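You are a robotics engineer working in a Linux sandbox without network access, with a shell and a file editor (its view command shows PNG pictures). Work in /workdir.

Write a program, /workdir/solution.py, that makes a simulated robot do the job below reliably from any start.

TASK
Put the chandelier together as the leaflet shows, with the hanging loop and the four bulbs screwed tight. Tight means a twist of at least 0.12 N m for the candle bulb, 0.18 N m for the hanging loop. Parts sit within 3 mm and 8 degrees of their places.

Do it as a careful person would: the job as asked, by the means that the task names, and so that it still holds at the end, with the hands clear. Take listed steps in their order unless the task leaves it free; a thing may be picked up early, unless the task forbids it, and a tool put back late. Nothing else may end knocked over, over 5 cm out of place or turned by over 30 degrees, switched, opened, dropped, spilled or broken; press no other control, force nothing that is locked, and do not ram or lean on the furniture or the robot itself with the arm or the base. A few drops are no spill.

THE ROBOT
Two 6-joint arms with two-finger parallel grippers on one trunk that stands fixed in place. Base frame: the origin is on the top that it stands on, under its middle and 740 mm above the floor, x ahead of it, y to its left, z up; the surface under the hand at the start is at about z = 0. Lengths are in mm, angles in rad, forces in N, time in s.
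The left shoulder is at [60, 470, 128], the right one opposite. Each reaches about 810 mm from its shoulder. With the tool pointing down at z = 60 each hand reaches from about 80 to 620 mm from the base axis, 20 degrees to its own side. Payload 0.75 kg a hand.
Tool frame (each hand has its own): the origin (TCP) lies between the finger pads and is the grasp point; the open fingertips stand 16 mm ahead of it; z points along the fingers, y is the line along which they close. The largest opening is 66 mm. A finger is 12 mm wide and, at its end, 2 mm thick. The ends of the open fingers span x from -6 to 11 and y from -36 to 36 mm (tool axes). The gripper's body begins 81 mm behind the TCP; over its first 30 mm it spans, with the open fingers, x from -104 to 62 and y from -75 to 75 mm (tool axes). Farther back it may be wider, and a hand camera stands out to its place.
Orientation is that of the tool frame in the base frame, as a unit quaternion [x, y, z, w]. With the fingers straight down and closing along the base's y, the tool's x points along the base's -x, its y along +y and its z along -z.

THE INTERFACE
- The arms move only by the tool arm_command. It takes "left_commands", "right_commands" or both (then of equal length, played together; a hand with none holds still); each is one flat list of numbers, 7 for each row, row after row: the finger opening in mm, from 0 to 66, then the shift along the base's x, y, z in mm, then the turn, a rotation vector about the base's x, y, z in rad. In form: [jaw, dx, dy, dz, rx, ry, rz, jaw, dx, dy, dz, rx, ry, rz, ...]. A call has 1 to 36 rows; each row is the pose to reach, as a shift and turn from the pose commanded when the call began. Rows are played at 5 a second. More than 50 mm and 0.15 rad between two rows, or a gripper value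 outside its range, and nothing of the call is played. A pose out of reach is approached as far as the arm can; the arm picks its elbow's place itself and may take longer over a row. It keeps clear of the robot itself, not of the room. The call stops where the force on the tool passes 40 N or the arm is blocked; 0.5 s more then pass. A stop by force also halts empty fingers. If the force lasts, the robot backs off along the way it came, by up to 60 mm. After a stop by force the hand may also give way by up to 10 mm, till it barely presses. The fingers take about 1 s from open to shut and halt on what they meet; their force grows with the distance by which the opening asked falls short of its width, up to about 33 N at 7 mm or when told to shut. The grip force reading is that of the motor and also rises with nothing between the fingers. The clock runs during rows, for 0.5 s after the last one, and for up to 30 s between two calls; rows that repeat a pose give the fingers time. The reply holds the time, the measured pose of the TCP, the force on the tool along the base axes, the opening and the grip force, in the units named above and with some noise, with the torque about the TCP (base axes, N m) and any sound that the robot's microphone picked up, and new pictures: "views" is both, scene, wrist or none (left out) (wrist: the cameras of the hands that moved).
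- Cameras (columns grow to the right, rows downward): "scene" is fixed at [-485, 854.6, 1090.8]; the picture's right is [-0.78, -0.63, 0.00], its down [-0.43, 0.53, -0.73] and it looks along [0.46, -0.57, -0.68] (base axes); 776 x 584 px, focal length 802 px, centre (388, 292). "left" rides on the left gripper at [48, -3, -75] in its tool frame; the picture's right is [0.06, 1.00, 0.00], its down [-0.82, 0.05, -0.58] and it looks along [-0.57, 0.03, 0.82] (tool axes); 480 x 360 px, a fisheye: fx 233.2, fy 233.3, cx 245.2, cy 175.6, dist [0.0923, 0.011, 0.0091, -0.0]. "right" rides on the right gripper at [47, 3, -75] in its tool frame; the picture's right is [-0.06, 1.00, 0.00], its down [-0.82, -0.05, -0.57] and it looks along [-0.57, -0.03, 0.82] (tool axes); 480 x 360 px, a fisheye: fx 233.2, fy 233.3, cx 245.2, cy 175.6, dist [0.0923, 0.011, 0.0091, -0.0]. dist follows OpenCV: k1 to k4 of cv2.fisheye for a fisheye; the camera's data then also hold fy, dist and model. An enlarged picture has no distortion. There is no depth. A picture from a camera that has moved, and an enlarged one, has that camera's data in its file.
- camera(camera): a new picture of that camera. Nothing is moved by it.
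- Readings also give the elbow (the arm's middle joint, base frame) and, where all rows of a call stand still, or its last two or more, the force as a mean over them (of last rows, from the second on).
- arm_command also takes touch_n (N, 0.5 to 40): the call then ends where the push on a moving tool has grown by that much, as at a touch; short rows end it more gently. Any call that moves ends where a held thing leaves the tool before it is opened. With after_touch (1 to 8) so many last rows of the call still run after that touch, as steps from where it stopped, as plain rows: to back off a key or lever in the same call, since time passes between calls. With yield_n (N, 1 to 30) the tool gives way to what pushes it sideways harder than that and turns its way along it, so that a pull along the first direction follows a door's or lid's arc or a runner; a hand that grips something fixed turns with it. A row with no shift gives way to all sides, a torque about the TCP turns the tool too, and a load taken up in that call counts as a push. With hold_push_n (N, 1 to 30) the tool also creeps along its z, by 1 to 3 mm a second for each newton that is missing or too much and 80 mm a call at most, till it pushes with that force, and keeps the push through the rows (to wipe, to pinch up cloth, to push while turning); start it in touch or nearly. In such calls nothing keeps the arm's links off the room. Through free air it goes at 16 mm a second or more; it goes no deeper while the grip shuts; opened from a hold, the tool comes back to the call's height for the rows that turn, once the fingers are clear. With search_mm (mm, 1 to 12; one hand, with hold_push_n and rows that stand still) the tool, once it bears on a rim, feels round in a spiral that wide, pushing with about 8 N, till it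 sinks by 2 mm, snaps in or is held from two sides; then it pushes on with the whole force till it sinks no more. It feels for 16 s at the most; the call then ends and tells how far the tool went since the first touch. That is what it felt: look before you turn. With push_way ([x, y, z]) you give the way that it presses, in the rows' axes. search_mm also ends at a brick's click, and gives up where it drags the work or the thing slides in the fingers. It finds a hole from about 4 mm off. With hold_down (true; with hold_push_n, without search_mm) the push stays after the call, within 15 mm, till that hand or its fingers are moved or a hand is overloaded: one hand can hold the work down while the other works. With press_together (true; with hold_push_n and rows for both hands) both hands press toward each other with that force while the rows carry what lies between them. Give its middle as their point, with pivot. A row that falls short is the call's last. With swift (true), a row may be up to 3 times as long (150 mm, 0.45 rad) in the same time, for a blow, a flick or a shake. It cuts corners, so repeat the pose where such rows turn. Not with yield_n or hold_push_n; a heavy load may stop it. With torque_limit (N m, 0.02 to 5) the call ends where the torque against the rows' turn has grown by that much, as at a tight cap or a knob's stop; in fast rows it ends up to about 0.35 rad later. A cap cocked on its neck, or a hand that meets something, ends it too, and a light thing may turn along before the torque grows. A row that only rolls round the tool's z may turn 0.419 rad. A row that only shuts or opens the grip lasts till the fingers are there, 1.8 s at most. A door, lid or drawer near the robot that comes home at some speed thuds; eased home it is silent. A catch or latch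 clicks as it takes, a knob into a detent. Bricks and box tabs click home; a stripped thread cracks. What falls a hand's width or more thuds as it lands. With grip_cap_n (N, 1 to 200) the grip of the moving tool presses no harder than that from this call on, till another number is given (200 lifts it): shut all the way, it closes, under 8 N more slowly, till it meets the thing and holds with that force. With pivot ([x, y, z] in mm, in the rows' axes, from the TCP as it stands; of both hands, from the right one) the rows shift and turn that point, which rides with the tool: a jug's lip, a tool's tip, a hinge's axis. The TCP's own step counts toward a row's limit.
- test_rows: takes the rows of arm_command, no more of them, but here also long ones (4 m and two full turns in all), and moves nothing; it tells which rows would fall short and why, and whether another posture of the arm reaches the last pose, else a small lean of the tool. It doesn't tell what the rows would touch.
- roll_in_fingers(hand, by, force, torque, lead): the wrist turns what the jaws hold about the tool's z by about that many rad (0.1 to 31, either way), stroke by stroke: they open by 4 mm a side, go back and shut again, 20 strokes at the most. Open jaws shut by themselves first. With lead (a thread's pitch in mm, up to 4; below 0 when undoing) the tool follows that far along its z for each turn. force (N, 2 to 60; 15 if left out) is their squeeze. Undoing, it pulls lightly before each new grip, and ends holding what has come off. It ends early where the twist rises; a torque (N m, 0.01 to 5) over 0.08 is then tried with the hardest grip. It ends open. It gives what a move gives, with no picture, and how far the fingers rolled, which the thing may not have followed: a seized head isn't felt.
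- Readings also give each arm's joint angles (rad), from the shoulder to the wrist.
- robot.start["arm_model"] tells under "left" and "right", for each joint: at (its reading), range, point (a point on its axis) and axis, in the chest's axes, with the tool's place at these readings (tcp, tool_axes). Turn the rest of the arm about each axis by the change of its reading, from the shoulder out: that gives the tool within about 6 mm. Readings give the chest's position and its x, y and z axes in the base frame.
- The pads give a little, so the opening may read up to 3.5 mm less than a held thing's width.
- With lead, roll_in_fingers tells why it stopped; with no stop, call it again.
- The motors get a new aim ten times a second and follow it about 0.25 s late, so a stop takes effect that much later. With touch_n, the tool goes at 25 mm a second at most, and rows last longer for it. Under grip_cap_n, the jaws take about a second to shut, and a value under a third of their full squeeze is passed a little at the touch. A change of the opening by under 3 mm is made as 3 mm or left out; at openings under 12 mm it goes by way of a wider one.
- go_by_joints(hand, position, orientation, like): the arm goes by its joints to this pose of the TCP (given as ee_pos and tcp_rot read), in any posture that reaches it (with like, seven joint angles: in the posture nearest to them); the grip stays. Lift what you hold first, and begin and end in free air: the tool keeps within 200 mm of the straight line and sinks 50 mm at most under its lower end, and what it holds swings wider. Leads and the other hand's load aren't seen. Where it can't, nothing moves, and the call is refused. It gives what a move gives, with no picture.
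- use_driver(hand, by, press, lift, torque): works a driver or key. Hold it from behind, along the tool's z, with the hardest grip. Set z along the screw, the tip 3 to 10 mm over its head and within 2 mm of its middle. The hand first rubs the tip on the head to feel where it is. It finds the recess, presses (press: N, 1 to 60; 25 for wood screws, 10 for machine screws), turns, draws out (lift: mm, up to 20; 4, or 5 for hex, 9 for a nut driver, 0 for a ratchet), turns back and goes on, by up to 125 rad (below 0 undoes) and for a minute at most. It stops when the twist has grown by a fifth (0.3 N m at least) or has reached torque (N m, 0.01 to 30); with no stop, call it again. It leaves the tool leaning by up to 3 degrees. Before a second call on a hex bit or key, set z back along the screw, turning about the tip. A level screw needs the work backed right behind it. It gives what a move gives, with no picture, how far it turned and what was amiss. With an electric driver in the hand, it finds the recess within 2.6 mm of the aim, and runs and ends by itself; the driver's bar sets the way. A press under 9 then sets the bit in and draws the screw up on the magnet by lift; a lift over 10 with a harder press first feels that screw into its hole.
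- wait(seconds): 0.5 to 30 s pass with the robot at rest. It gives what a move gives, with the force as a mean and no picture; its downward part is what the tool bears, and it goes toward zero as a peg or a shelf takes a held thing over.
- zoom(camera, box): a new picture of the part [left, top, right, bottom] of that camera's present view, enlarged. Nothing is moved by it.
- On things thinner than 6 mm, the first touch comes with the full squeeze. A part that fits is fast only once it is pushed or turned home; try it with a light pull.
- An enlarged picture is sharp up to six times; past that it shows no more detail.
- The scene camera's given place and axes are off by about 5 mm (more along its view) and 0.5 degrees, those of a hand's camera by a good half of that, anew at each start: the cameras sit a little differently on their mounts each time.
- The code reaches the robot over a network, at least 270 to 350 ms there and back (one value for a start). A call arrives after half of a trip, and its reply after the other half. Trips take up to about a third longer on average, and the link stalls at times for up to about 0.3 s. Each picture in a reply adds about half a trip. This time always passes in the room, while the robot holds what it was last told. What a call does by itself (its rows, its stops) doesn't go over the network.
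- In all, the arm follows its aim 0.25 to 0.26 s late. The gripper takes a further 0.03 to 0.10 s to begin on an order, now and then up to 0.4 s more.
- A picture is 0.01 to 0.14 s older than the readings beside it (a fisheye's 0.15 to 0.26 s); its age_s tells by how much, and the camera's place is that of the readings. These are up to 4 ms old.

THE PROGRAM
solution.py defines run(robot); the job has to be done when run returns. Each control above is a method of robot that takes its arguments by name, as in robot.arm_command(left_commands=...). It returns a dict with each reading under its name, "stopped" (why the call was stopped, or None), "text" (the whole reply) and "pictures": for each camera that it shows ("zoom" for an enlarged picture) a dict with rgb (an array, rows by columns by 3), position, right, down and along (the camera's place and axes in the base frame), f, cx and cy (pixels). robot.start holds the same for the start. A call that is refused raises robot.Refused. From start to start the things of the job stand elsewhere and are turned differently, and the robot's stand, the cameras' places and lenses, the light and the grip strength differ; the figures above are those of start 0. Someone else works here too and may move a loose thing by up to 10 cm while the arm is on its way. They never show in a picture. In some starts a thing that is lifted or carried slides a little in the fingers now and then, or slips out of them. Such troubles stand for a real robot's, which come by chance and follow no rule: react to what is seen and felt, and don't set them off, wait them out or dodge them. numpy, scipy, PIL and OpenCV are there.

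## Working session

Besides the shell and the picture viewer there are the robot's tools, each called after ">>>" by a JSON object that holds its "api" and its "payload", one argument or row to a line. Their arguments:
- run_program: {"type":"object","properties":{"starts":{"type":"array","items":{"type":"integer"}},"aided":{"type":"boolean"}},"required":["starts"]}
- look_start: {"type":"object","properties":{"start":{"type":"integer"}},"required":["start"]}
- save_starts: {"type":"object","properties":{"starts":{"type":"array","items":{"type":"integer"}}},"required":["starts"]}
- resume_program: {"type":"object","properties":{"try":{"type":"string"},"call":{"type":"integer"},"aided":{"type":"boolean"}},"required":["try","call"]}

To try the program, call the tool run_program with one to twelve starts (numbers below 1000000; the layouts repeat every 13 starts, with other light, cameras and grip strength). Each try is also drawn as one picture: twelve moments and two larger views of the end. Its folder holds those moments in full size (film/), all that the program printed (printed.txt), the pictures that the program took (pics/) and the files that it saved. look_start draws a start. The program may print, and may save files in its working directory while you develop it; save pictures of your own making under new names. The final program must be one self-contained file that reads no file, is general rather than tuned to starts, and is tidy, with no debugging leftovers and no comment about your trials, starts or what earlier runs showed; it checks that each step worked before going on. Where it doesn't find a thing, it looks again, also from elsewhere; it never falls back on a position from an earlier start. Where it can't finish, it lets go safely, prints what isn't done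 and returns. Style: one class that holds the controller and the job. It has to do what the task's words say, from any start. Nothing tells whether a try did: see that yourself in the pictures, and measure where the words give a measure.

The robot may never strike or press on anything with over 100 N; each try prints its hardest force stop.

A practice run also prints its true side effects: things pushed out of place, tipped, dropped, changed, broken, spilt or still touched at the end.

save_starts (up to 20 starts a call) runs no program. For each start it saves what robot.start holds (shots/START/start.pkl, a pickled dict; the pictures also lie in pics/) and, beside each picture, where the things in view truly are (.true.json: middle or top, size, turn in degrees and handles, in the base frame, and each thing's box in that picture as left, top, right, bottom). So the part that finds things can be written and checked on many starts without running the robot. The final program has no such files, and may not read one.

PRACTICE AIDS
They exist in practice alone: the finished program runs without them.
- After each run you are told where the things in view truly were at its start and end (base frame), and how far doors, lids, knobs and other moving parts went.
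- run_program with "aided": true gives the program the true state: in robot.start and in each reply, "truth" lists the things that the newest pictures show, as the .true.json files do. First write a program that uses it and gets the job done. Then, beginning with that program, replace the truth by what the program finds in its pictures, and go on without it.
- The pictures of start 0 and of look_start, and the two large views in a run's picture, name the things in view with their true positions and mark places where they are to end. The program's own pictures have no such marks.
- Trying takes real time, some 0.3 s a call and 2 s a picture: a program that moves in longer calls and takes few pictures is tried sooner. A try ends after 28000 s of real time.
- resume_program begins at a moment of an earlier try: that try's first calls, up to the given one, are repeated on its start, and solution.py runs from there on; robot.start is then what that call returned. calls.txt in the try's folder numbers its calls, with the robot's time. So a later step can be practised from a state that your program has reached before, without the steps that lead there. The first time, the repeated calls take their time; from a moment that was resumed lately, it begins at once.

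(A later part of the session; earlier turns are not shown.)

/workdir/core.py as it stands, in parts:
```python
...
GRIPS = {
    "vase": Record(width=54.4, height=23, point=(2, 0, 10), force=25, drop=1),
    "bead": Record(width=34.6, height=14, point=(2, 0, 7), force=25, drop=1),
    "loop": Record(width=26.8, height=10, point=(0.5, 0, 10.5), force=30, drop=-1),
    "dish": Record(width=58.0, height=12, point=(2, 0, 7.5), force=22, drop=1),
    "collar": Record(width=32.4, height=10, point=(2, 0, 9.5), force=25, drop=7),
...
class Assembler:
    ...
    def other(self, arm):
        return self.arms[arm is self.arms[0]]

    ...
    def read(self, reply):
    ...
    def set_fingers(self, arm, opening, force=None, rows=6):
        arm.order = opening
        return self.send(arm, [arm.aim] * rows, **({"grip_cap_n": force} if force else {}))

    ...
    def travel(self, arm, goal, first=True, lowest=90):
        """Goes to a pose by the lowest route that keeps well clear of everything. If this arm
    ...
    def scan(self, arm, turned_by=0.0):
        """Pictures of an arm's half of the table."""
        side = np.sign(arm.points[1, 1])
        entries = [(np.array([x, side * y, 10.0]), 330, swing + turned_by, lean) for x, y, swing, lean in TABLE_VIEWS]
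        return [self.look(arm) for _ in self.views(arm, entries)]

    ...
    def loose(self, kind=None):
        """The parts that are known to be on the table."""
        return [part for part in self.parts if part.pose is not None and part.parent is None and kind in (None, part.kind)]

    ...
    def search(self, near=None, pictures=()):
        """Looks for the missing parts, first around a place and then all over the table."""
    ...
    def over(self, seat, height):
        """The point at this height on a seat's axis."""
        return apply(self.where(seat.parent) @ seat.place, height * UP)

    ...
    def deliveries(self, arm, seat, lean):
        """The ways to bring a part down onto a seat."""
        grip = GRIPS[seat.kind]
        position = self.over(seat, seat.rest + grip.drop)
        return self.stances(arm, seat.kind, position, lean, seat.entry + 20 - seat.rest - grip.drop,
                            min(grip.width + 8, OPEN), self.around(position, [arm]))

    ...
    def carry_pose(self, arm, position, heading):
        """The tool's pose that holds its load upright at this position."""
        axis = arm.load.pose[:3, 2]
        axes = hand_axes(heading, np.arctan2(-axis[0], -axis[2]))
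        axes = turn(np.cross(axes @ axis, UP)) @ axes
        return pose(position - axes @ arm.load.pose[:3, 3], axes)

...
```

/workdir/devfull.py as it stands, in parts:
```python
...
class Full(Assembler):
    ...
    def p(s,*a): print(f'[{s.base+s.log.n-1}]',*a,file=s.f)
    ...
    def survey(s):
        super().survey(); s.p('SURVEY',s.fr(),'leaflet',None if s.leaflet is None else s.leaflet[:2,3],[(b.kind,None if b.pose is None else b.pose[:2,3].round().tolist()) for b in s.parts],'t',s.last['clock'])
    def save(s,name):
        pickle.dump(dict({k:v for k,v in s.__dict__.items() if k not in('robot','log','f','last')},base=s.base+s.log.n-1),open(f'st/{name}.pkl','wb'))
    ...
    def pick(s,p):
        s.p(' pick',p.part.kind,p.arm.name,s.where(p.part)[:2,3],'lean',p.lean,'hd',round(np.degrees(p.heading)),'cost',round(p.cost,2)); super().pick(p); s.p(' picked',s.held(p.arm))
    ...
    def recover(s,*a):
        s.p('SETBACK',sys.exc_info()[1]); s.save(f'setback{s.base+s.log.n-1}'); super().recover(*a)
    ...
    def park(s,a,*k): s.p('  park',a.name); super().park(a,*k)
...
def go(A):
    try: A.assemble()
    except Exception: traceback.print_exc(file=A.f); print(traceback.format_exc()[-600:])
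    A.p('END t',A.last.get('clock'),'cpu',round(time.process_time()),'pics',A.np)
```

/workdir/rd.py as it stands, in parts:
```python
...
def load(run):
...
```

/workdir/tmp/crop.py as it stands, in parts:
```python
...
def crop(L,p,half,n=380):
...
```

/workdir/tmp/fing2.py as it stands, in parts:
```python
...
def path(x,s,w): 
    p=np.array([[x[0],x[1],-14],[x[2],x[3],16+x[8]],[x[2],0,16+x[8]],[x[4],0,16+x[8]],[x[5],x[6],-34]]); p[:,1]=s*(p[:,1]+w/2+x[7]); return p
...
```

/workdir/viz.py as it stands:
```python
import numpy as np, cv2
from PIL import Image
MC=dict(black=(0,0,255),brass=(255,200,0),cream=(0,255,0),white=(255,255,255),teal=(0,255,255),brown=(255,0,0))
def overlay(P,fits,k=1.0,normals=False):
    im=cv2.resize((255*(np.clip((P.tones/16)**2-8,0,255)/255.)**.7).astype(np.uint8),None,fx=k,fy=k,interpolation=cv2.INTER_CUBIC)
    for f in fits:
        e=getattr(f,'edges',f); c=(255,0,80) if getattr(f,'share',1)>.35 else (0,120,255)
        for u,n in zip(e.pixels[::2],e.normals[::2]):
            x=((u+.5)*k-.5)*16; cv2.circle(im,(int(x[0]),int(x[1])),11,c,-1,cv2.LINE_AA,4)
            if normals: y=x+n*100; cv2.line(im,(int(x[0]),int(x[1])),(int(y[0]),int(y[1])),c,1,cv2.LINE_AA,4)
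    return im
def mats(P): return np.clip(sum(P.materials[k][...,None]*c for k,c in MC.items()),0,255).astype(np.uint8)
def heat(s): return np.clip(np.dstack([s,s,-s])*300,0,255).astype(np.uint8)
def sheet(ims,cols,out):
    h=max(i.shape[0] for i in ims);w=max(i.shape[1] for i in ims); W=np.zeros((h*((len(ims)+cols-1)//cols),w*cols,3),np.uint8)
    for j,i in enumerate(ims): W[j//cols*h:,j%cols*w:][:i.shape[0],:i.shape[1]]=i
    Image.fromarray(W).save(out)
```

View /workdir/tmp/a.png

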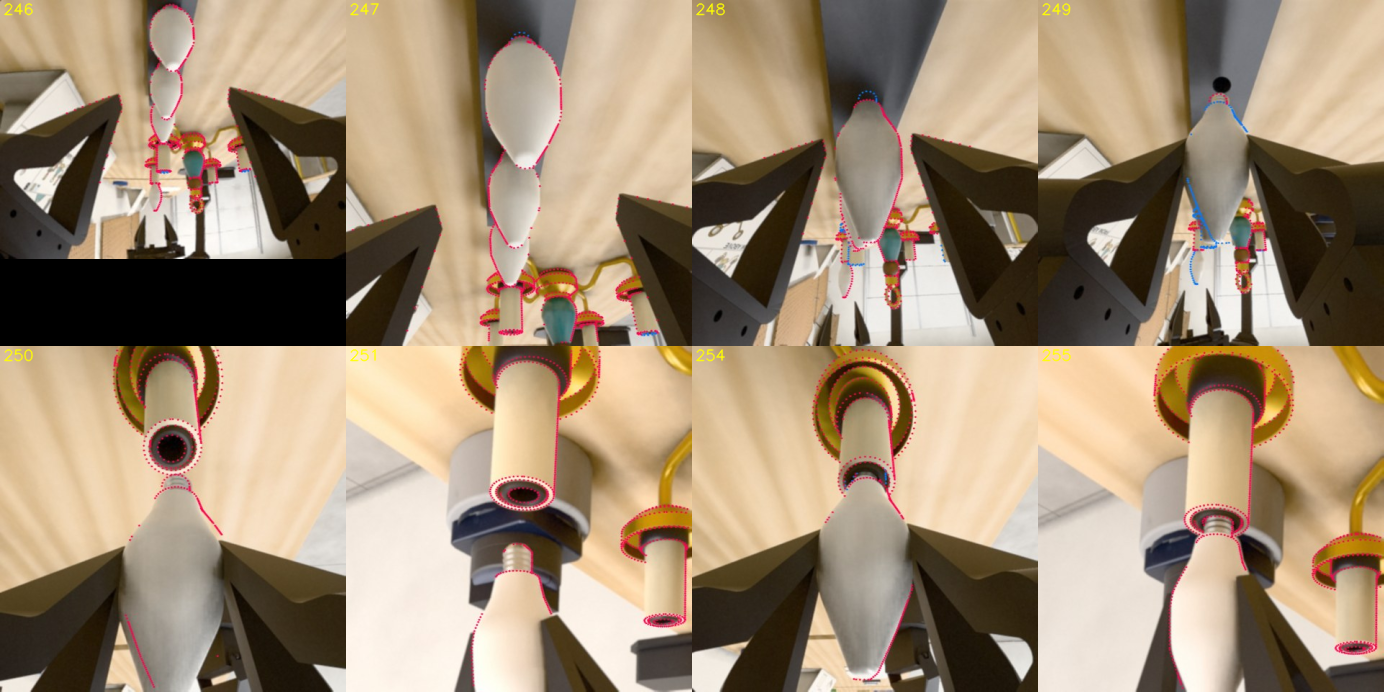

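```bash
cd /workdir && for k in "0 vase" "1 bead" "2 loop"; do set -- $k; echo "== $2"; for s in 100 101 102 103 104 105 106 107 108 109 111; do awk "/STEP $1 /,/STEP $(($1+1)) |SCREW/" runs/030_start$s/dev.txt | grep -oE "pic [0-9]+ [lr].* $2:[0-9.]+" | sed -E "s/pic [0-9]+ ([lr]).* $2:0?([0-9.]+)/\1\2/" | tr '\n' ' '; echo; done; done; cat sub.py replay.py devlog.py rd.py
```

```text
== vase
r.79 r.55 r.78 r.66 r.60 l.51 r.62 l.38 r.64 l.54 r.40 l.61 
r.77 r.63 r.72 r.73 r.69 l.53 r.77 l.56 r.76 l.61 r.39 l.62 
r.65 r.41 r.77 r.78 r.54 l.64 r.62 l.46 r.70 l.56 r.41 l.68 
r.69 r.53 r.76 r.76 r.64 l.52 r.68 l.29 r.69 l.43 r.40 l.64 
r.73 r.57 r.65 r.69 r.57 l.44 r.60 l.43 r.55 l.56 r.44 l.59 
r.87 r.61 r.79 r.79 r.69 l.52 r.68 l.40 r.62 l.52 r.43 l.66 
r.81 r.53 r.68 r.66 r.45 l.59 r.53 l.64 r.59 l.68 r.40 l.69 
r.73 r.66 r.79 r.81 r.69 l.54 r.72 l.44 r.77 l.65 r.43 l.60 
r.72 r.56 r.49 r.62 r.47 l.51 r.49 l.72 r.33 l.00 r.33 l.09 r.28 l.61 r.33 l.46 r.33 l.40 r.40 l.57 
r.80 r.66 r.76 r.84 r.67 l.53 r.65 l.44 r.66 l.64 r.45 l.64 
r.72 r.46 r.71 r.60 r.61 l.41 r.65 l.44 r.60 l.57 r.45 l.63 
== bead
r.82 r.83 r.89 r.93 r.70 l.64 r.75 l.73 r.72 l.78 r.90 l.86 
r.83 r.79 r.60 r.58 r.70 l.61 r.69 l.76 r.71 l.74 r.87 l.75 
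r.84 r.80 r.79 r.86 r.78 l.73 r.85 l.82 r.82 l.84 r.86 l.90 
r.86 r.92 r.59 r.77 r.71 l.63 r.71 l.68 r.72 l.69 r.89 l.75 
r.77 r.79 r.71 r.82 r.57 l.71 r.71 l.75 r.73 l.82 r.84 l.77 
r.87 r.83 r.82 r.81 r.80 l.69 r.80 l.73 r.82 l.88 r.85 l.81 
r.69 r.75 r.60 r.55 r.67 l.73 r.76 l.86 r.83 l.89 r.87 l.90 
r.82 r.82 r.80 r.88 r.66 l.78 r.71 l.83 r.76 l.87 r.90 l.85 
r.80 r.78 r.79 r.72 r.57 l.69 r.73 l.79 r.64 l.84 r.84 l.84 
r.80 r.75 r.76 r.88 r.76 l.67 r.84 l.84 r.87 l.87 r.84 l.85 
r.88 r.83 r.79 r.86 r.74 l.84 r.79 l.88 r.90 l.88 r.87 l.90 
== loop
r.73 r.65 r.59 r.69 r.64 l.82 r.64 l.59 r.67 l.70 r.53 l.67 
r.73 r.74 r.88 r.87 r.83 l.79 r.81 l.79 r.75 l.75 r.77 l.80 
r.62 r.57 r.65 r.61 r.73 r.80 r.67 l.82 r.67 l.73 r.56 l.84 r.58 l.72 
r.81 r.77 r.81 r.69 r.70 l.71 r.68 l.71 r.50 l.72 r.54 l.78 
r.72 r.62 r.68 r.75 r.86 l.82 r.78 l.76 r.75 l.75 r.72 l.86 
r.43 r.70 r.81 r.89 r.83 l.85 r.76 l.85 r.81 l.84 r.75 l.81 
r.76 r.72 r.73 r.66 r.61 l.82 r.72 l.77 r.48 l.83 r.67 l.92 
r.67 r.66 r.52 r.80 r.67 l.86 r.65 l.87 r.55 l.82 r.64 l.89 
r.68 r.70 r.78 r.81 r.58 l.89 r.63 l.85 r.36 l.72 r.39 l.72 
r.64 r.59 r.57 r.75 r.80 l.92 r.80 l.85 r.74 l.91 r.54 l.91 
r.63 r.55 r.57 r.76 r.54 l.61 r.56 l.65 r.35 l.67 r.60 l.71 
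def sub(f,a,b):
    f=f if '/' in f or f.endswith('.py') else __import__('glob').glob(f'/workdir/src/{f}_*')[0]
    s=open(f).read(); assert s.count(a)==1,(f,s.count(a),a); open(f,'w').write(s.replace(a,b))
def between(f,a,b,new):
    f=f if '/' in f or f.endswith('.py') else __import__('glob').glob(f'/workdir/src/{f}_*')[0]
    s=open(f).read(); i=s.index(a); j=s.index(b,i+1) if b else len(s); open(f,'w').write(s[:i]+new+s[j:])
"""offline replay of logged calls"""
import sys,pickle,time,os; sys.path.insert(0,'/workdir')
from core import *
import rd,viz
np.set_printoptions(suppress=True,linewidth=170,precision=2)
NM={'drip dish':'dish','candle collar':'collar','candle sleeve':'sleeve','center vase':'vase','neck bead':'bead','candle bulb':'bulb'}
class Fake:
    def __init__(s,L):
        s.start=L[0][3]
        for p in s.start['pictures'].values(): p['rgb']=np.zeros((360,480,3),np.uint8)
    def camera(s,**k): return s.r
    zoom=camera
def truth(L):
    out={('bulb',270.,-166.-66*k) for k in range(4)}
    for n,name,kw,r in L:
        for t in r.get('truth') or []: out.add((NM[t['name']],*t['centre'][:2]))
    return sorted(out)
def replay(d,cls=Assembler):
    L=rd.load(d); F=Fake(L); A=cls(F); A.T=truth(L)
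    def gen():
        for n,name,kw,r in L[1:]:
            if name in('camera','zoom'):
                for p in r['pictures'].values(): rd.rgb(p)
                F.r=r; yield n,name,[a for a in A.arms if a.name==kw['camera']][0],r
            elif 'left_ee_pos' in r: A.read(r)
    return A,gen()
import pickle as _pk, zlib as _zl, os as _os
class _Log:
    """Development wrapper: records every call."""
    def __init__(s, robot):
        s._r = robot; s.Refused = robot.Refused; s.start = robot.start; s.f = open('log.pkl', 'wb'); s.n = 0
        s._put('start', {}, robot.start)
    def _put(s, name, kw, r):
        q = dict(r)
        q['pictures'] = {c: dict({a: b for a, b in p.items() if a != 'rgb'}, crc=_zl.crc32(np.ascontiguousarray(p['rgb']).tobytes())) for c, p in (r.get('pictures') or {}).items()}
        _pk.dump((s.n, name, kw, q), s.f); s.f.flush(); s.n += 1
    def note(s, tag, **kw):
        _pk.dump((s.n, 'note', dict(kw, tag=tag), {}), s.f); s.f.flush()
    def __getattr__(s, name):
        fn = getattr(s._r, name)
        def call(**kw):
            r = fn(**kw); s._put(name, kw, r); return r
        return call
import pickle, glob, zlib, os, json, numpy as np
from PIL import Image
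def load(run):
    if not os.path.isdir(run): run=sorted(glob.glob(f'/workdir/runs/{int(run):03d}_*'))[0]
    fn=glob.glob(run+'/**/log.pkl',recursive=True)[0]
    L=[]
    with open(fn,'rb') as f:
        while True:
            try: L.append(pickle.load(f))
            except (EOFError,pickle.UnpicklingError): break
    ix=run+'/crc.json'
    if os.path.exists(ix): M={int(k):v for k,v in json.load(open(ix)).items()}
    else:
        M={zlib.crc32(np.asarray(Image.open(p).convert('RGB')).tobytes()):p for p in glob.glob(run+'/pics/*.png')}
        json.dump(M,open(ix,'w'))
    for n,name,kw,r in L:
        for c,p in r.get('pictures',{}).items(): p['file']=M.get(p['crc'])
    return L
def rgb(p):
    if 'rgb' not in p: p['rgb']=np.asarray(Image.open(p['file']).convert('RGB'))
    return p['rgb']
```

```bash
cd /workdir && cp -r src tmp/src_bak3 && cat > solution.py <<'EOF'
import sys; sys.path.insert(0,'/workdir')
from devfull import *
class Drop(Full):
    at=None
    def rows(s,arm,aims):
        r=super().rows(arm,aims)
        if s.at is not None and arm.load is not None and len(aims)>8:
            v=np.reshape(r[arm.name+'_commands'],(-1,7)); k=int(s.at*len(v)); v[k:,0]=min(GRIPS[arm.load.kind].width+10,66); s.at=None; arm.order=v[-1,0]
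            s.p('  DROP at',(arm.aim[:3,3]+v[min(k+1,len(v)-1),1:4]))
            return {arm.name+'_commands':v.ravel().tolist()}
        return r
    def assemble(s):
        s.survey(); rng=np.random.default_rng(int(s.robot.start['left_ee_pos'][0]*10))
        for k in rng.permutation([0,1,2,4,8,12,13,17]):
            seat=s.seats[k]
            try:
                plan=s.plan(s.loose(seat.kind),seat)
                if plan is None: continue
                s.pick(plan); arm,part=plan.arm,plan.part
                ways=s.deliveries(arm,seat,plan.lean)
                if s.other(arm).order>0: s.park(s.other(arm))
                s.at=rng.uniform(0.05,0.7); s.travel(arm,s.carry_pose(arm,s.over(seat,seat.entry+20),ways[0][1]))
                part.pose=part.parent=arm.load=None; s.set_fingers(arm,66)
            except Setback as e:
                s.at=None; s.recover()
                for a in s.arms:
                    if a.load is not None: s.set_fingers(a,66); a.load.pose=a.load.parent=None; a.load=None
        for a in s.arms: s.park(a,200)
        s.save('dropped'); s.p('SCAN')
        for a in s.arms:
            s.scan(a); s.scan(a,0.5); s.park(a,200)
def run(robot): go(Drop(robot))
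EOF
```

```text
(no output)
```

>>> {"api": "run_program", "payload": {
  "starts": [112,113,114,115,116,117,118,119],
  "aided": true
}}

```text
start 112: the program ran to its end; ended at 528 s after 198 calls; force stops 0; side effects: none; picture: runs/031_start112/film.png
truly, at the start (base frame, mm): drip dish middle [6.0, 201.0, 9.0], turned -75.0 degrees; candle collar middle [351.0, 186.0, 8.0], turned -59.0 degrees; candle sleeve middle [254.0, -114.0, 25.0], turned -70.0 degrees; drip dish middle [72.0, 305.0, 9.0], turned -95.0 degrees; candle collar middle [265.0, 249.0, 8.0], turned -85.0 degrees; candle sleeve middle [125.0, -143.0, 25.0], turned -86.0 degrees; drip dish middle [138.0, 218.0, 9.0], turned -70.0 degrees; candle collar middle [366.0, 289.0, 8.0], turned -94.0 degrees; candle sleeve middle [209.0, -254.0, 25.0], turned -73.0 degrees; drip dish middle [187.0, 310.0, 9.0], turned -93.0 degrees; candle collar middle [351.0, 422.0, 8.0], turned -106.0 degrees; candle sleeve middle [122.0, -333.0, 25.0], turned -111.0 degrees; center vase middle [2.0, -98.0, 34.0], turned -85.0 degrees; neck bead middle [109.0, -242.0, 14.0], turned -86.0 degrees; candle bulb middle [270.0, -166.0, 50.0], turned -90.0 degrees; candle bulb middle [270.0, -232.0, 50.0], turned -90.0 degrees
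truly, at the end (base frame, mm): drip dish middle [8.0, 202.0, 9.0], turned -75.0 degrees; candle collar middle [351.0, 186.0, 8.0], turned -59.0 degrees; candle sleeve middle [254.0, -114.0, 25.0], turned -70.0 degrees; drip dish middle [72.0, 305.0, 9.0], turned -95.0 degrees; candle collar middle [265.0, 249.0, 8.0], turned -85.0 degrees; candle sleeve middle [125.0, -140.0, 25.0], turned -80.0 degrees; drip dish middle [138.0, 218.0, 9.0], turned -70.0 degrees; candle collar middle [354.0, 288.0, 8.0], turned -100.0 degrees; candle sleeve middle [209.0, -254.0, 25.0], turned -73.0 degrees; drip dish middle [187.0, 310.0, 9.0], turned -93.0 degrees; candle collar middle [351.0, 422.0, 8.0], turned -106.0 degrees; candle sleeve middle [214.0, -369.0, 25.0], turned -15.0 degrees; center vase middle [65.0, -140.0, 24.0], turned -133.0 degrees; neck bead middle [132.0, -239.0, 14.0], turned -56.0 degrees; candle bulb middle [191.0, -114.0, 17.0], turned -135.0 degrees; candle bulb middle [270.0, -232.0, 50.0], turned -90.0 degrees

start 113: the program ran to its end; ended at 558 s after 204 calls; force stops 0; side effects: chand bead on the floor; picture: runs/031_start113/film.png
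truly, at the start (base frame, mm): drip dish middle [10.0, 116.0, 9.0], turned -95.0 degrees; candle collar middle [250.0, 192.0, 8.0], turned -120.0 degrees; candle sleeve middle [133.0, -180.0, 25.0], turned -72.0 degrees; drip dish middle [45.0, 327.0, 9.0], turned -71.0 degrees; candle collar middle [232.0, 300.0, 8.0], turned -80.0 degrees; candle sleeve middle [155.0, -129.0, 25.0], turned -120.0 degrees; drip dish middle [123.0, 192.0, 9.0], turned -105.0 degrees; candle collar middle [337.0, 317.0, 8.0], turned -98.0 degrees; candle sleeve middle [116.0, -274.0, 25.0], turned -107.0 degrees; drip dish middle [152.0, 304.0, 9.0], turned -83.0 degrees; candle collar middle [184.0, 447.0, 8.0], turned -100.0 degrees; candle sleeve middle [217.0, -344.0, 25.0], turned -106.0 degrees; center vase middle [64.0, -161.0, 34.0], turned -111.0 degrees; neck bead middle [42.0, -281.0, 14.0], turned -113.0 degrees; candle bulb middle [270.0, -166.0, 50.0], turned -90.0 degrees; candle bulb middle [270.0, -232.0, 50.0], turned -90.0 degrees
truly, at the end (base frame, mm): drip dish middle [10.0, 116.0, 9.0], turned -95.0 degrees; candle collar middle [250.0, 192.0, 8.0], turned -120.0 degrees; candle sleeve middle [191.0, -291.0, 12.0], turned 160.0 degrees; drip dish middle [45.0, 327.0, 9.0], turned -71.0 degrees; candle collar middle [232.0, 300.0, 8.0], turned -80.0 degrees; candle sleeve middle [231.0, -241.0, 13.0], turned 170.0 degrees; drip dish middle [124.0, 190.0, 9.0], turned -108.0 degrees; candle collar middle [151.0, 157.0, 15.0], turned -119.0 degrees; candle sleeve middle [120.0, -279.0, 25.0], turned -97.0 degrees; drip dish middle [152.0, 304.0, 9.0], turned -83.0 degrees; candle collar middle [184.0, 447.0, 8.0], turned -100.0 degrees; candle sleeve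 middle [217.0, -344.0, 25.0], turned -106.0 degrees; center vase middle [195.0, -155.0, 24.0], turned -59.0 degrees; candle bulb middle [241.0, -65.0, 17.0], turned 101.0 degrees; candle bulb middle [270.0, -232.0, 50.0], turned -90.0 degrees; candle bulb middle [270.0, -298.0, 50.0], turned -90.0 degrees

start 114: the program ran to its end; ended at 535 s after 204 calls; force stops 0; side effects: none; picture: runs/031_start114/film.png
truly, at the start (base frame, mm): drip dish middle [45.0, 194.0, 9.0], turned -121.0 degrees; candle collar middle [298.0, 184.0, 8.0], turned -111.0 degrees; candle sleeve middle [215.0, -147.0, 25.0], turned -90.0 degrees; drip dish middle [77.0, 281.0, 9.0], turned -84.0 degrees; candle collar middle [365.0, 278.0, 8.0], turned -89.0 degrees; candle sleeve middle [169.0, -142.0, 25.0], turned -59.0 degrees; drip dish middle [171.0, 214.0, 9.0], turned -88.0 degrees; candle collar middle [263.0, 278.0, 8.0], turned -96.0 degrees; candle sleeve middle [203.0, -211.0, 25.0], turned -78.0 degrees; drip dish middle [171.0, 368.0, 9.0], turned -62.0 degrees; candle collar middle [246.0, 369.0, 8.0], turned -67.0 degrees; candle sleeve middle [130.0, -284.0, 25.0], turned -126.0 degrees; center vase middle [100.0, -149.0, 34.0], turned -83.0 degrees; neck bead middle [73.0, -218.0, 14.0], turned -71.0 degrees; candle bulb middle [270.0, -166.0, 50.0], turned -90.0 degrees; candle bulb middle [270.0, -232.0, 50.0], turned -90.0 degrees
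truly, at the end (base frame, mm):

start 115: the program ran to its end; ended at 534 s after 198 calls; force stops 0; side effects: chand bead on the floor; picture: runs/031_start115/film.png
truly, at the start (base frame, mm): drip dish middle [8.0, 234.0, 9.0], turned -76.0 degrees; candle collar middle [350.0, 135.0, 8.0], turned -83.0 degrees; candle sleeve middle [217.0, -167.0, 25.0], turned -78.0 degrees; drip dish middle [11.0, 323.0, 9.0], turned -83.0 degrees; candle collar middle [207.0, 340.0, 8.0], turned -87.0 degrees; candle sleeve middle [192.0, -105.0, 25.0], turned -81.0 degrees; drip dish middle [181.0, 224.0, 9.0], turned -61.0 degrees; candle collar middle [269.0, 299.0, 8.0], turned -60.0 degrees; candle sleeve middle [185.0, -307.0, 25.0], turned -64.0 degrees; drip dish middle [138.0, 342.0, 9.0], turned -82.0 degrees; candle collar middle [345.0, 341.0, 8.0], turned -66.0 degrees; candle sleeve middle [199.0, -392.0, 25.0], turned -78.0 degrees; center vase middle [54.0, -170.0, 34.0], turned -103.0 degrees; neck bead middle [114.0, -249.0, 14.0], turned -119.0 degrees; candle bulb middle [270.0, -166.0, 50.0], turned -90.0 degrees; candle bulb middle [270.0, -232.0, 50.0], turned -90.0 degrees
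truly, at the end (base frame, mm): drip dish middle [8.0, 234.0, 9.0], turned -76.0 degrees; candle collar middle [350.0, 135.0, 8.0], turned -83.0 degrees; candle sleeve middle [217.0, -167.0, 25.0], turned -78.0 degrees; drip dish middle [11.0, 323.0, 9.0], turned -83.0 degrees; candle collar middle [207.0, 340.0, 8.0], turned -87.0 degrees; candle sleeve middle [160.0, -66.0, 12.0], turned -83.0 degrees; drip dish middle [213.0, 236.0, 9.0], turned -61.0 degrees; candle collar middle [269.0, 299.0, 8.0], turned -61.0 degrees; candle sleeve middle [158.0, -181.0, 12.0], turned -156.0 degrees; drip dish middle [138.0, 342.0, 9.0], turned -82.0 degrees; candle collar middle [416.0, 279.0, 8.0], turned -31.0 degrees; candle sleeve middle [199.0, -392.0, 25.0], turned -78.0 degrees; center vase middle [-23.0, -226.0, 24.0], turned -37.0 degrees; candle bulb middle [270.0, -166.0, 50.0], turned -90.0 degrees; candle bulb middle [260.0, -221.0, 64.0], turned -89.0 degrees; candle bulb middle [270.0, -298.0, 50.0], turned -90.0 degrees

start 116: the program ran to its end; ended at 547 s after 202 calls; force stops 0; side effects: none; picture: runs/031_start116/film.png
truly, at the start (base frame, mm): drip dish middle [70.0, 188.0, 9.0], turned -97.0 degrees; candle collar middle [304.0, 234.0, 8.0], turned -97.0 degrees; candle sleeve middle [159.0, -122.0, 25.0], turned -96.0 degrees; drip dish middle [65.0, 321.0, 9.0], turned -118.0 degrees; candle collar middle [293.0, 297.0, 8.0], turned -86.0 degrees; candle sleeve middle [221.0, -256.0, 25.0], turned -90.0 degrees; drip dish middle [188.0, 215.0, 9.0], turned -86.0 degrees; candle collar middle [261.0, 363.0, 8.0], turned -101.0 degrees; candle sleeve middle [163.0, -214.0, 25.0], turned -55.0 degrees; drip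 dish middle [160.0, 338.0, 9.0], turned -117.0 degrees; candle collar middle [313.0, 366.0, 8.0], turned -87.0 degrees; candle sleeve middle [198.0, -364.0, 25.0], turned -53.0 degrees; center vase middle [92.0, -128.0, 34.0], turned -112.0 degrees; neck bead middle [131.0, -266.0, 14.0], turned -90.0 degrees; candle bulb middle [270.0, -166.0, 50.0], turned -90.0 degrees; candle bulb middle [270.0, -232.0, 50.0], turned -90.0 degrees
truly, at the end (base frame, mm): drip dish middle [66.0, 188.0, 9.0], turned -92.0 degrees; candle collar middle [319.0, 220.0, 8.0], turned -113.0 degrees; candle sleeve middle [183.0, -175.0, 12.0], turned -39.0 degrees; drip dish middle [65.0, 321.0, 9.0], turned -118.0 degrees; candle collar middle [293.0, 297.0, 8.0], turned -86.0 degrees; candle sleeve middle [221.0, -256.0, 25.0], turned -90.0 degrees; drip dish middle [166.0, 157.0, 9.0], turned -40.0 degrees; candle collar middle [261.0, 363.0, 8.0], turned -101.0 degrees; candle sleeve middle [96.0, -33.0, 18.0], turned 55.0 degrees; drip dish middle [160.0, 338.0, 9.0], turned -117.0 degrees; candle collar middle [313.0, 366.0, 8.0], turned -87.0 degrees; candle sleeve middle [198.0, -364.0, 25.0], turned -53.0 degrees; center vase middle [92.0, -130.0, 34.0], turned -112.0 degrees; neck bead middle [46.0, -51.0, 17.0], turned 39.0 degrees; candle bulb middle [187.0, -43.0, 17.0], turned 42.0 degrees; candle bulb middle [270.0, -232.0, 50.0], turned -90.0 degrees

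start 117: the program ran to its end; ended at 537 s after 198 calls; force stops 0; side effects: none; picture: runs/031_start117/film.png
truly, at the start (base frame, mm): drip dish middle [6.0, 237.0, 9.0], turned -91.0 degrees; candle collar middle [268.0, 233.0, 8.0], turned -97.0 degrees; candle sleeve middle [184.0, -143.0, 25.0], turned -89.0 degrees; drip dish middle [91.0, 329.0, 9.0], turned -71.0 degrees; candle collar middle [361.0, 284.0, 8.0], turned -70.0 degrees; candle sleeve middle [199.0, -206.0, 25.0], turned -102.0 degrees; drip dish middle [190.0, 251.0, 9.0], turned -89.0 degrees; candle collar middle [294.0, 308.0, 8.0], turned -88.0 degrees; candle sleeve middle [214.0, -276.0, 25.0], turned -71.0 degrees; drip dish middle [111.0, 226.0, 9.0], turned -100.0 degrees; candle collar middle [323.0, 437.0, 8.0], turned -75.0 degrees; candle sleeve middle [177.0, -390.0, 25.0], turned -122.0 degrees; center vase middle [106.0, -148.0, 34.0], turned -65.0 degrees; neck bead middle [131.0, -305.0, 14.0], turned -86.0 degrees; candle bulb middle [270.0, -166.0, 50.0], turned -90.0 degrees; candle bulb middle [270.0, -232.0, 50.0], turned -90.0 degrees
truly, at the end (base frame, mm): drip dish middle [92.0, 170.0, 9.0], turned -67.0 degrees; candle collar middle [268.0, 233.0, 8.0], turned -97.0 degrees; candle sleeve middle [42.0, -108.0, 12.0], turned 136.0 degrees; drip dish middle [91.0, 329.0, 9.0], turned -71.0 degrees; candle collar middle [361.0, 284.0, 8.0], turned -70.0 degrees; candle sleeve middle [208.0, -254.0, 12.0], turned -57.0 degrees; drip dish middle [190.0, 251.0, 9.0], turned -89.0 degrees; candle collar middle [294.0, 308.0, 8.0], turned -88.0 degrees; candle sleeve middle [216.0, -280.0, 25.0], turned -68.0 degrees; drip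 dish middle [111.0, 227.0, 9.0], turned -100.0 degrees; candle collar middle [401.0, 480.0, 8.0], turned -76.0 degrees; candle sleeve middle [177.0, -390.0, 25.0], turned -122.0 degrees; center vase middle [129.0, -263.0, 24.0], turned -64.0 degrees; neck bead middle [133.0, -315.0, 14.0], turned -94.0 degrees; candle bulb middle [204.0, -154.0, 17.0], turned 172.0 degrees; candle bulb middle [270.0, -232.0, 50.0], turned -90.0 degrees

start 118: the program ran to its end; ended at 545 s after 200 calls; force stops 0; side effects: chand dish0 on the floor; picture: runs/031_start118/film.png
truly, at the start (base frame, mm): drip dish middle [42.0, 186.0, 9.0], turned -96.0 degrees; candle collar middle [231.0, 196.0, 8.0], turned -91.0 degrees; candle sleeve middle [144.0, -113.0, 25.0], turned -72.0 degrees; drip dish middle [47.0, 288.0, 9.0], turned -87.0 degrees; candle collar middle [258.0, 275.0, 8.0], turned -93.0 degrees; candle sleeve middle [220.0, -194.0, 25.0], turned -55.0 degrees; drip dish middle [171.0, 212.0, 9.0], turned -88.0 degrees; candle collar middle [279.0, 348.0, 8.0], turned -101.0 degrees; candle sleeve middle [168.0, -262.0, 25.0], turned -64.0 degrees; drip dish middle [174.0, 316.0, 9.0], turned -82.0 degrees; candle collar middle [220.0, 409.0, 8.0], turned -79.0 degrees; candle sleeve middle [156.0, -346.0, 25.0], turned -64.0 degrees; center vase middle [44.0, -185.0, 34.0], turned -112.0 degrees; neck bead middle [103.0, -287.0, 14.0], turned -111.0 degrees; candle bulb middle [270.0, -166.0, 50.0], turned -90.0 degrees; candle bulb middle [270.0, -232.0, 50.0], turned -90.0 degrees
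truly, at the end (base frame, mm): candle collar middle [231.0, 196.0, 8.0], turned -91.0 degrees; candle sleeve middle [196.0, -106.0, 25.0], turned -79.0 degrees; drip dish middle [47.0, 288.0, 9.0], turned -87.0 degrees; candle collar middle [273.0, 271.0, 8.0], turned -101.0 degrees; candle sleeve middle [220.0, -194.0, 25.0], turned -55.0 degrees; drip dish middle [171.0, 212.0, 9.0], turned -88.0 degrees; candle collar middle [225.0, 266.0, 16.0], turned 145.0 degrees; candle sleeve middle [185.0, -431.0, 12.0], turned 47.0 degrees; drip dish middle [174.0, 316.0, 9.0], turned -82.0 degrees; candle collar middle [220.0, 409.0, 8.0], turned -79.0 degrees; candle sleeve middle [156.0, -346.0, 25.0], turned -64.0 degrees; center vase middle [-12.0, -205.0, 34.0], turned -110.0 degrees; neck bead middle [129.0, -215.0, 17.0], turned -21.0 degrees; candle bulb middle [270.0, -166.0, 50.0], turned -90.0 degrees; candle bulb middle [270.0, -232.0, 50.0], turned -90.0 degrees; candle bulb middle [270.0, -298.0, 50.0], turned -79.0 degrees

start 119: the program ran to its end; ended at 555 s after 198 calls; force stops 0; side effects: none; picture: runs/031_start119/film.png
truly, at the start (base frame, mm): drip dish middle [14.0, 169.0, 9.0], turned -124.0 degrees; candle collar middle [303.0, 212.0, 8.0], turned -51.0 degrees; candle sleeve middle [286.0, -116.0, 25.0], turned -65.0 degrees; drip dish middle [-14.0, 275.0, 9.0], turned -93.0 degrees; candle collar middle [350.0, 281.0, 8.0], turned -86.0 degrees; candle sleeve middle [124.0, -105.0, 25.0], turned -102.0 degrees; drip dish middle [163.0, 186.0, 9.0], turned -89.0 degrees; candle collar middle [243.0, 243.0, 8.0], turned -61.0 degrees; candle sleeve middle [128.0, -327.0, 25.0], turned -80.0 degrees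; drip dish middle [165.0, 297.0, 9.0], turned -62.0 degrees; candle collar middle [396.0, 404.0, 8.0], turned -113.0 degrees; candle sleeve middle [192.0, -284.0, 25.0], turned -81.0 degrees; center vase middle [18.0, -109.0, 34.0], turned -106.0 degrees; neck bead middle [76.0, -204.0, 14.0], turned -91.0 degrees; candle bulb middle [270.0, -166.0, 50.0], turned -90.0 degrees; candle bulb middle [270.0, -232.0, 50.0], turned -90.0 degrees
truly, at the end (base frame, mm): drip dish middle [-48.0, 147.0, 9.0], turned -79.0 degrees; candle collar middle [303.0, 212.0, 8.0], turned -51.0 degrees; candle sleeve middle [286.0, -116.0, 25.0], turned -65.0 degrees; drip dish middle [-14.0, 275.0, 9.0], turned -93.0 degrees; candle collar middle [350.0, 281.0, 8.0], turned -86.0 degrees; candle sleeve middle [121.0, -107.0, 25.0], turned -98.0 degrees; drip dish middle [170.0, 191.0, 9.0], turned -82.0 degrees; candle collar middle [243.0, 243.0, 8.0], turned -61.0 degrees; candle sleeve middle [128.0, -327.0, 25.0], turned -80.0 degrees; drip dish middle [165.0, 297.0, 9.0], turned -62.0 degrees; candle collar middle [130.0, 163.0, 8.0], turned 175.0 degrees; candle sleeve middle [193.0, -284.0, 25.0], turned -81.0 degrees; center vase middle [18.0, -112.0, 34.0], turned -108.0 degrees; neck bead middle [93.0, -165.0, 14.0], turned -103.0 degrees; candle bulb middle [270.0, -166.0, 50.0], turned -90.0 degrees; candle bulb middle [270.0, -232.0, 50.0], turned -90.0 degrees
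```

```bash
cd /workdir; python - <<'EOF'
from PIL import Image
import glob
ims=[]
for s in (112,113,115,116,117,118):
    f=sorted(glob.glob(f'/workdir/runs/031_start{s}/film/*'))[-1]; im=Image.open(f).convert('RGB'); ims.append(im.crop((120,110,700,520)).resize((464,328)))
W=Image.new('RGB',(464*3,328*2))
for k,im in enumerate(ims): W.paste(im,(k%3*464,k//3*328))
W.save('/workdir/tmp/a.png')
EOF
grep -hE "DROP|pick |SOUND|STOPPED|SETBACK" runs/031_start112/dev.txt | cut -c1-150; python - <<'EOF'
import rd
L=rd.load('/workdir/runs/031_start112')
for n,name,kw,r in L[::-1]:
    if r.get('truth'):
        for t in r['truth']: print(n,t)
        break
EOF
```

```text
[37]  pick loop right [  36. -232.] lean 0.15 hd 61 cost 0.52
[50]   DROP at [  47.5 -237.1  208.8]
[51]   SOUND heard: thud
[53]  pick sleeve right [ 129.7 -142.3] lean 0.5 hd 100 cost 0.56
[66]   DROP at [ 131.2 -146.5  154.5]
[69]  pick sleeve right [ 128.3 -333. ] lean -0.2 hd 60 cost 0.45
[81]   DROP at [ 136.4 -318.2  207.6]
[82]   SOUND heard: thud
[84]  pick bulb right [ 275.2 -164. ] lean 0.0 hd 90 cost 0.46
[98]   DROP at [ 177.7 -110.9  208.6]
[99]   SOUND heard: thud
[101]  pick vase right [  3.3 -97. ] lean 0.5 hd 80 cost 0.62
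[113]   DROP at [  16.3 -106.1  223.2]
[114]   SOUND heard: thud
[116]  pick bead right [ 114.9 -241.5] lean 0.3 hd 350 cost 0.34
[120] SETBACK the bead is not where it was expected
[126]  pick collar left [365.4 298.1] lean 0.0 hd 330 cost 0.22
[137]   DROP at [343.9 269.3 179.9]
[138]   SOUND heard: thud
[140]  pick dish left [  9.3 198. ] lean 0.0 hd 270 cost 0.19
[152]   DROP at [ 18.4 179.1 175.9]
[153]   SOUND heard: thud
198 {'name': 'drip dish', 'centre': [8.0, 202.0, 9.0], 'size': [58.0, 55.0, 17.0], 'yaw': -75.0, 'tilt': 0, 'foot_top_z': [0.0, 17.0]}
198 {'name': 'candle collar', 'centre': [351.0, 186.0, 8.0], 'size': [33.0, 31.0, 16.0], 'yaw': -59.0, 'tilt': 0, 'foot_top_z': [0.0, 16.0]}
198 {'name': 'candle sleeve', 'centre': [254.0, -114.0, 25.0], 'size': [26.0, 25.0, 50.0], 'yaw': -70.0, 'tilt': 0, 'foot_top_z': [0.0, 50.0]}
198 {'name': 'drip dish', 'centre': [72.0, 305.0, 9.0], 'size': [58.0, 55.0, 17.0], 'yaw': -95.0, 'tilt': 0, 'foot_top_z': [0.0, 17.0]}
198 {'name': 'candle collar', 'centre': [265.0, 249.0, 8.0], 'size': [33.0, 31.0, 16.0], 'yaw': -85.0, 'tilt': 0, 'foot_top_z': [0.0, 16.0]}
198 {'name': 'candle sleeve', 'centre': [125.0, -140.0, 25.0], 'size': [26.0, 25.0, 50.0], 'yaw': -80.0, 'tilt': 0, 'foot_top_z': [0.0, 50.0]}
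198 {'name': 'drip dish', 'centre': [138.0, 218.0, 9.0], 'size': [58.0, 55.0, 17.0], 'yaw': -70.0, 'tilt': 0, 'foot_top_z': [0.0, 17.0]}
198 {'name': 'candle collar', 'centre': [354.0, 288.0, 8.0], 'size': [33.0, 31.0, 16.0], 'yaw': -100.0, 'tilt': 0, 'foot_top_z': [0.0, 16.0]}
198 {'name': 'candle sleeve', 'centre': [209.0, -254.0, 25.0], 'size': [26.0, 25.0, 50.0], 'yaw': -73.0, 'tilt': 0, 'foot_top_z': [0.0, 50.0]}
198 {'name': 'drip dish', 'centre': [187.0, 310.0, 9.0], 'size': [58.0, 55.0, 17.0], 'yaw': -93.0, 'tilt': 0, 'foot_top_z': [0.0, 17.0]}
198 {'name': 'candle collar', 'centre': [351.0, 422.0, 8.0], 'size': [33.0, 31.0, 16.0], 'yaw': -106.0, 'tilt': 0, 'foot_top_z': [0.0, 16.0]}
198 {'name': 'candle sleeve', 'centre': [214.0, -369.0, 25.0], 'size': [26.0, 25.0, 50.0], 'yaw': -15.0, 'tilt': 180, 'foot_top_z': [0.0, 50.0]}
198 {'name': 'center vase', 'centre': [65.0, -140.0, 24.0], 'size': [56.0, 53.0, 68.0], 'yaw': -133.0, 'tilt': 105, 'foot_top_z': [-22.0, 69.0]}
198 {'name': 'neck bead', 'centre': [132.0, -239.0, 14.0], 'size': [35.0, 33.0, 28.0], 'yaw': -56.0, 'tilt': 0, 'foot_top_z': [0.0, 28.0]}
198 {'name': 'candle bulb', 'centre': [191.0, -114.0, 17.0], 'size': [35.0, 35.0, 88.0], 'yaw': -135.0, 'tilt': 96, 'foot_top_z': [-12.0, 46.0]}
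198 {'name': 'candle bulb', 'centre': [270.0, -232.0, 50.0], 'size': [35.0, 35.0, 88.0], 'yaw': -90.0, 'tilt': 0, 'foot_top_z': [6.0, 94.0]}
```

View /workdir/tmp/a.png

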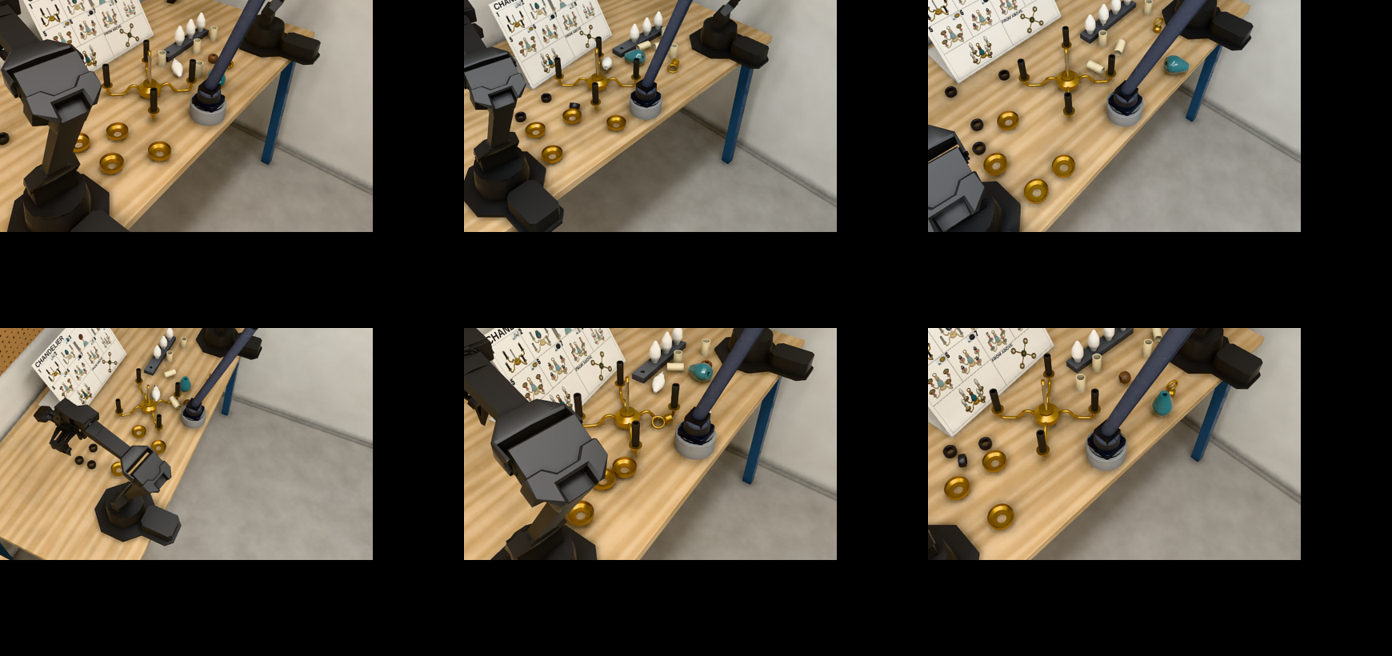

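```bash
cd /workdir && for s in 100 103 105 108 111; do awk '/SCREW/{printf "\n%s:", $1} /stroke/{printf " |"} /wind/{printf " %s", $3}' runs/030_start$s/dev.txt; done; echo; python - <<'EOF'
import re,glob,numpy as np
v=[]
for d in sorted(glob.glob('/workdir/runs/030_start*')):
    try: T=open(d+'/dev.txt').read().split('\n')
    except: continue
    for i,l in enumerate(T):
        if 'watch True' in l:
            a=[re.search(r'frame:([0-9.]+)',x) for x in T[i+1:i+3]]; v.append([float(m.group(1)) if m else np.nan for m in a])
v=np.array(v); print(len(v),np.sort(np.nanmean(v,1))[:12], np.sort(np.nanmax(v,1))[:8])
EOF
grep -c "watch False" runs/030_*/dev.txt | tr '\n' ' '
```

```text
[137]: 0.07 0.06 0.12 0.04 | | | | | | | | | | | | 0.4 0.46
[695]: 0.06 0.08 0.08 0.09 | | | | | 0.35
[773]: 0.12 0.06 0.08 0.07 | | | | | 0.26 0.27 0.3
[853]: 0.06 0.04 0.04 0.12 | | | | | 0.2 0.32
[928]: 0.08 0.08 0.08 0.08 | | | | | 0.26 0.27 0.22 0.4
[127]: 0.11 0.11 0.08 0.06 | | | | | | | | | | | 0.42 0.42 0.52
[723]: 0.05 0.07 0.05 0.14 | | | | | 0.17 0.29 0.32
[812]: 0.08 0.06 0.1 0.12 | | | | | 0.2 0.32
[890]: 0.09 0.11 0.09 0.13 | | | | | 0.29 0.55
[961]: 0.09 0.12 0.1 0.11 | | | | | 0.26 0.34
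[132]: 0.12 0.09 0.11 0.12 | | | | | | | | | | | 0.43 0.47
[679]: 0.08 0.12 0.11 0.08 | | | | | 0.17 0.33
[762]: 0.1 0.09 0.12 0.08 | | | | | 0.31 0.39
[834]: 0.07 0.09 0.09 0.08 | | | | | 0.37
[906]: 0.08 0.07 0.09 0.06 | | | | | 0.2 0.32
[174]: -0.04 0.1 0.07 0.09 | | | | | | | | | | | 0.25 0.47
[851]: 0.1 0.1 0.05 0.05 | | | | | 0.21 0.35
[947]: 0.07 0.1 0.09 0.08 | | | | | 0.12 0.29 0.33
[1021]: 0.07 0.12 0.13 0.13 | | | | | 0.32 0.5
[1100]: 0.11 0.09 0.11 0.09 | | | | | 0.29 0.42
[140]: 0.11 0.09 0.11 0.12 | | | | | | | | | | | 0.38 0.45
[696]: 0.09 0.1 0.1 0.07 | | | | | 0.16 0.31 0.52
[780]: 0.07 0.1 0.14 0.09 | | | | | 0.18 0.49
[854]: 0.09 0.07 0.03 0.07 | | | | | 0.26 0.49
[942]: 0.09 0.07 0.06 0.08 | | | | | 0.17 0.49
206 [0.205 0.27  0.27  0.35  0.385 0.385 0.385 0.39  0.395 0.4   0.41  0.415] [0.41 0.43 0.48 0.48 0.49 0.52 0.53 0.54]
runs/030_start100/dev.txt:0 runs/030_start101/dev.txt:0 runs/030_start102/dev.txt:0 runs/030_start103/dev.txt:0 runs/030_start104/dev.txt:0 runs/030_start105/dev.txt:0 runs/030_start106/dev.txt:0 runs/030_start107/dev.txt:0 runs/030_start108/dev.txt:0 runs/030_start109/dev.txt:0 runs/030_start111/dev.txt:0 
```

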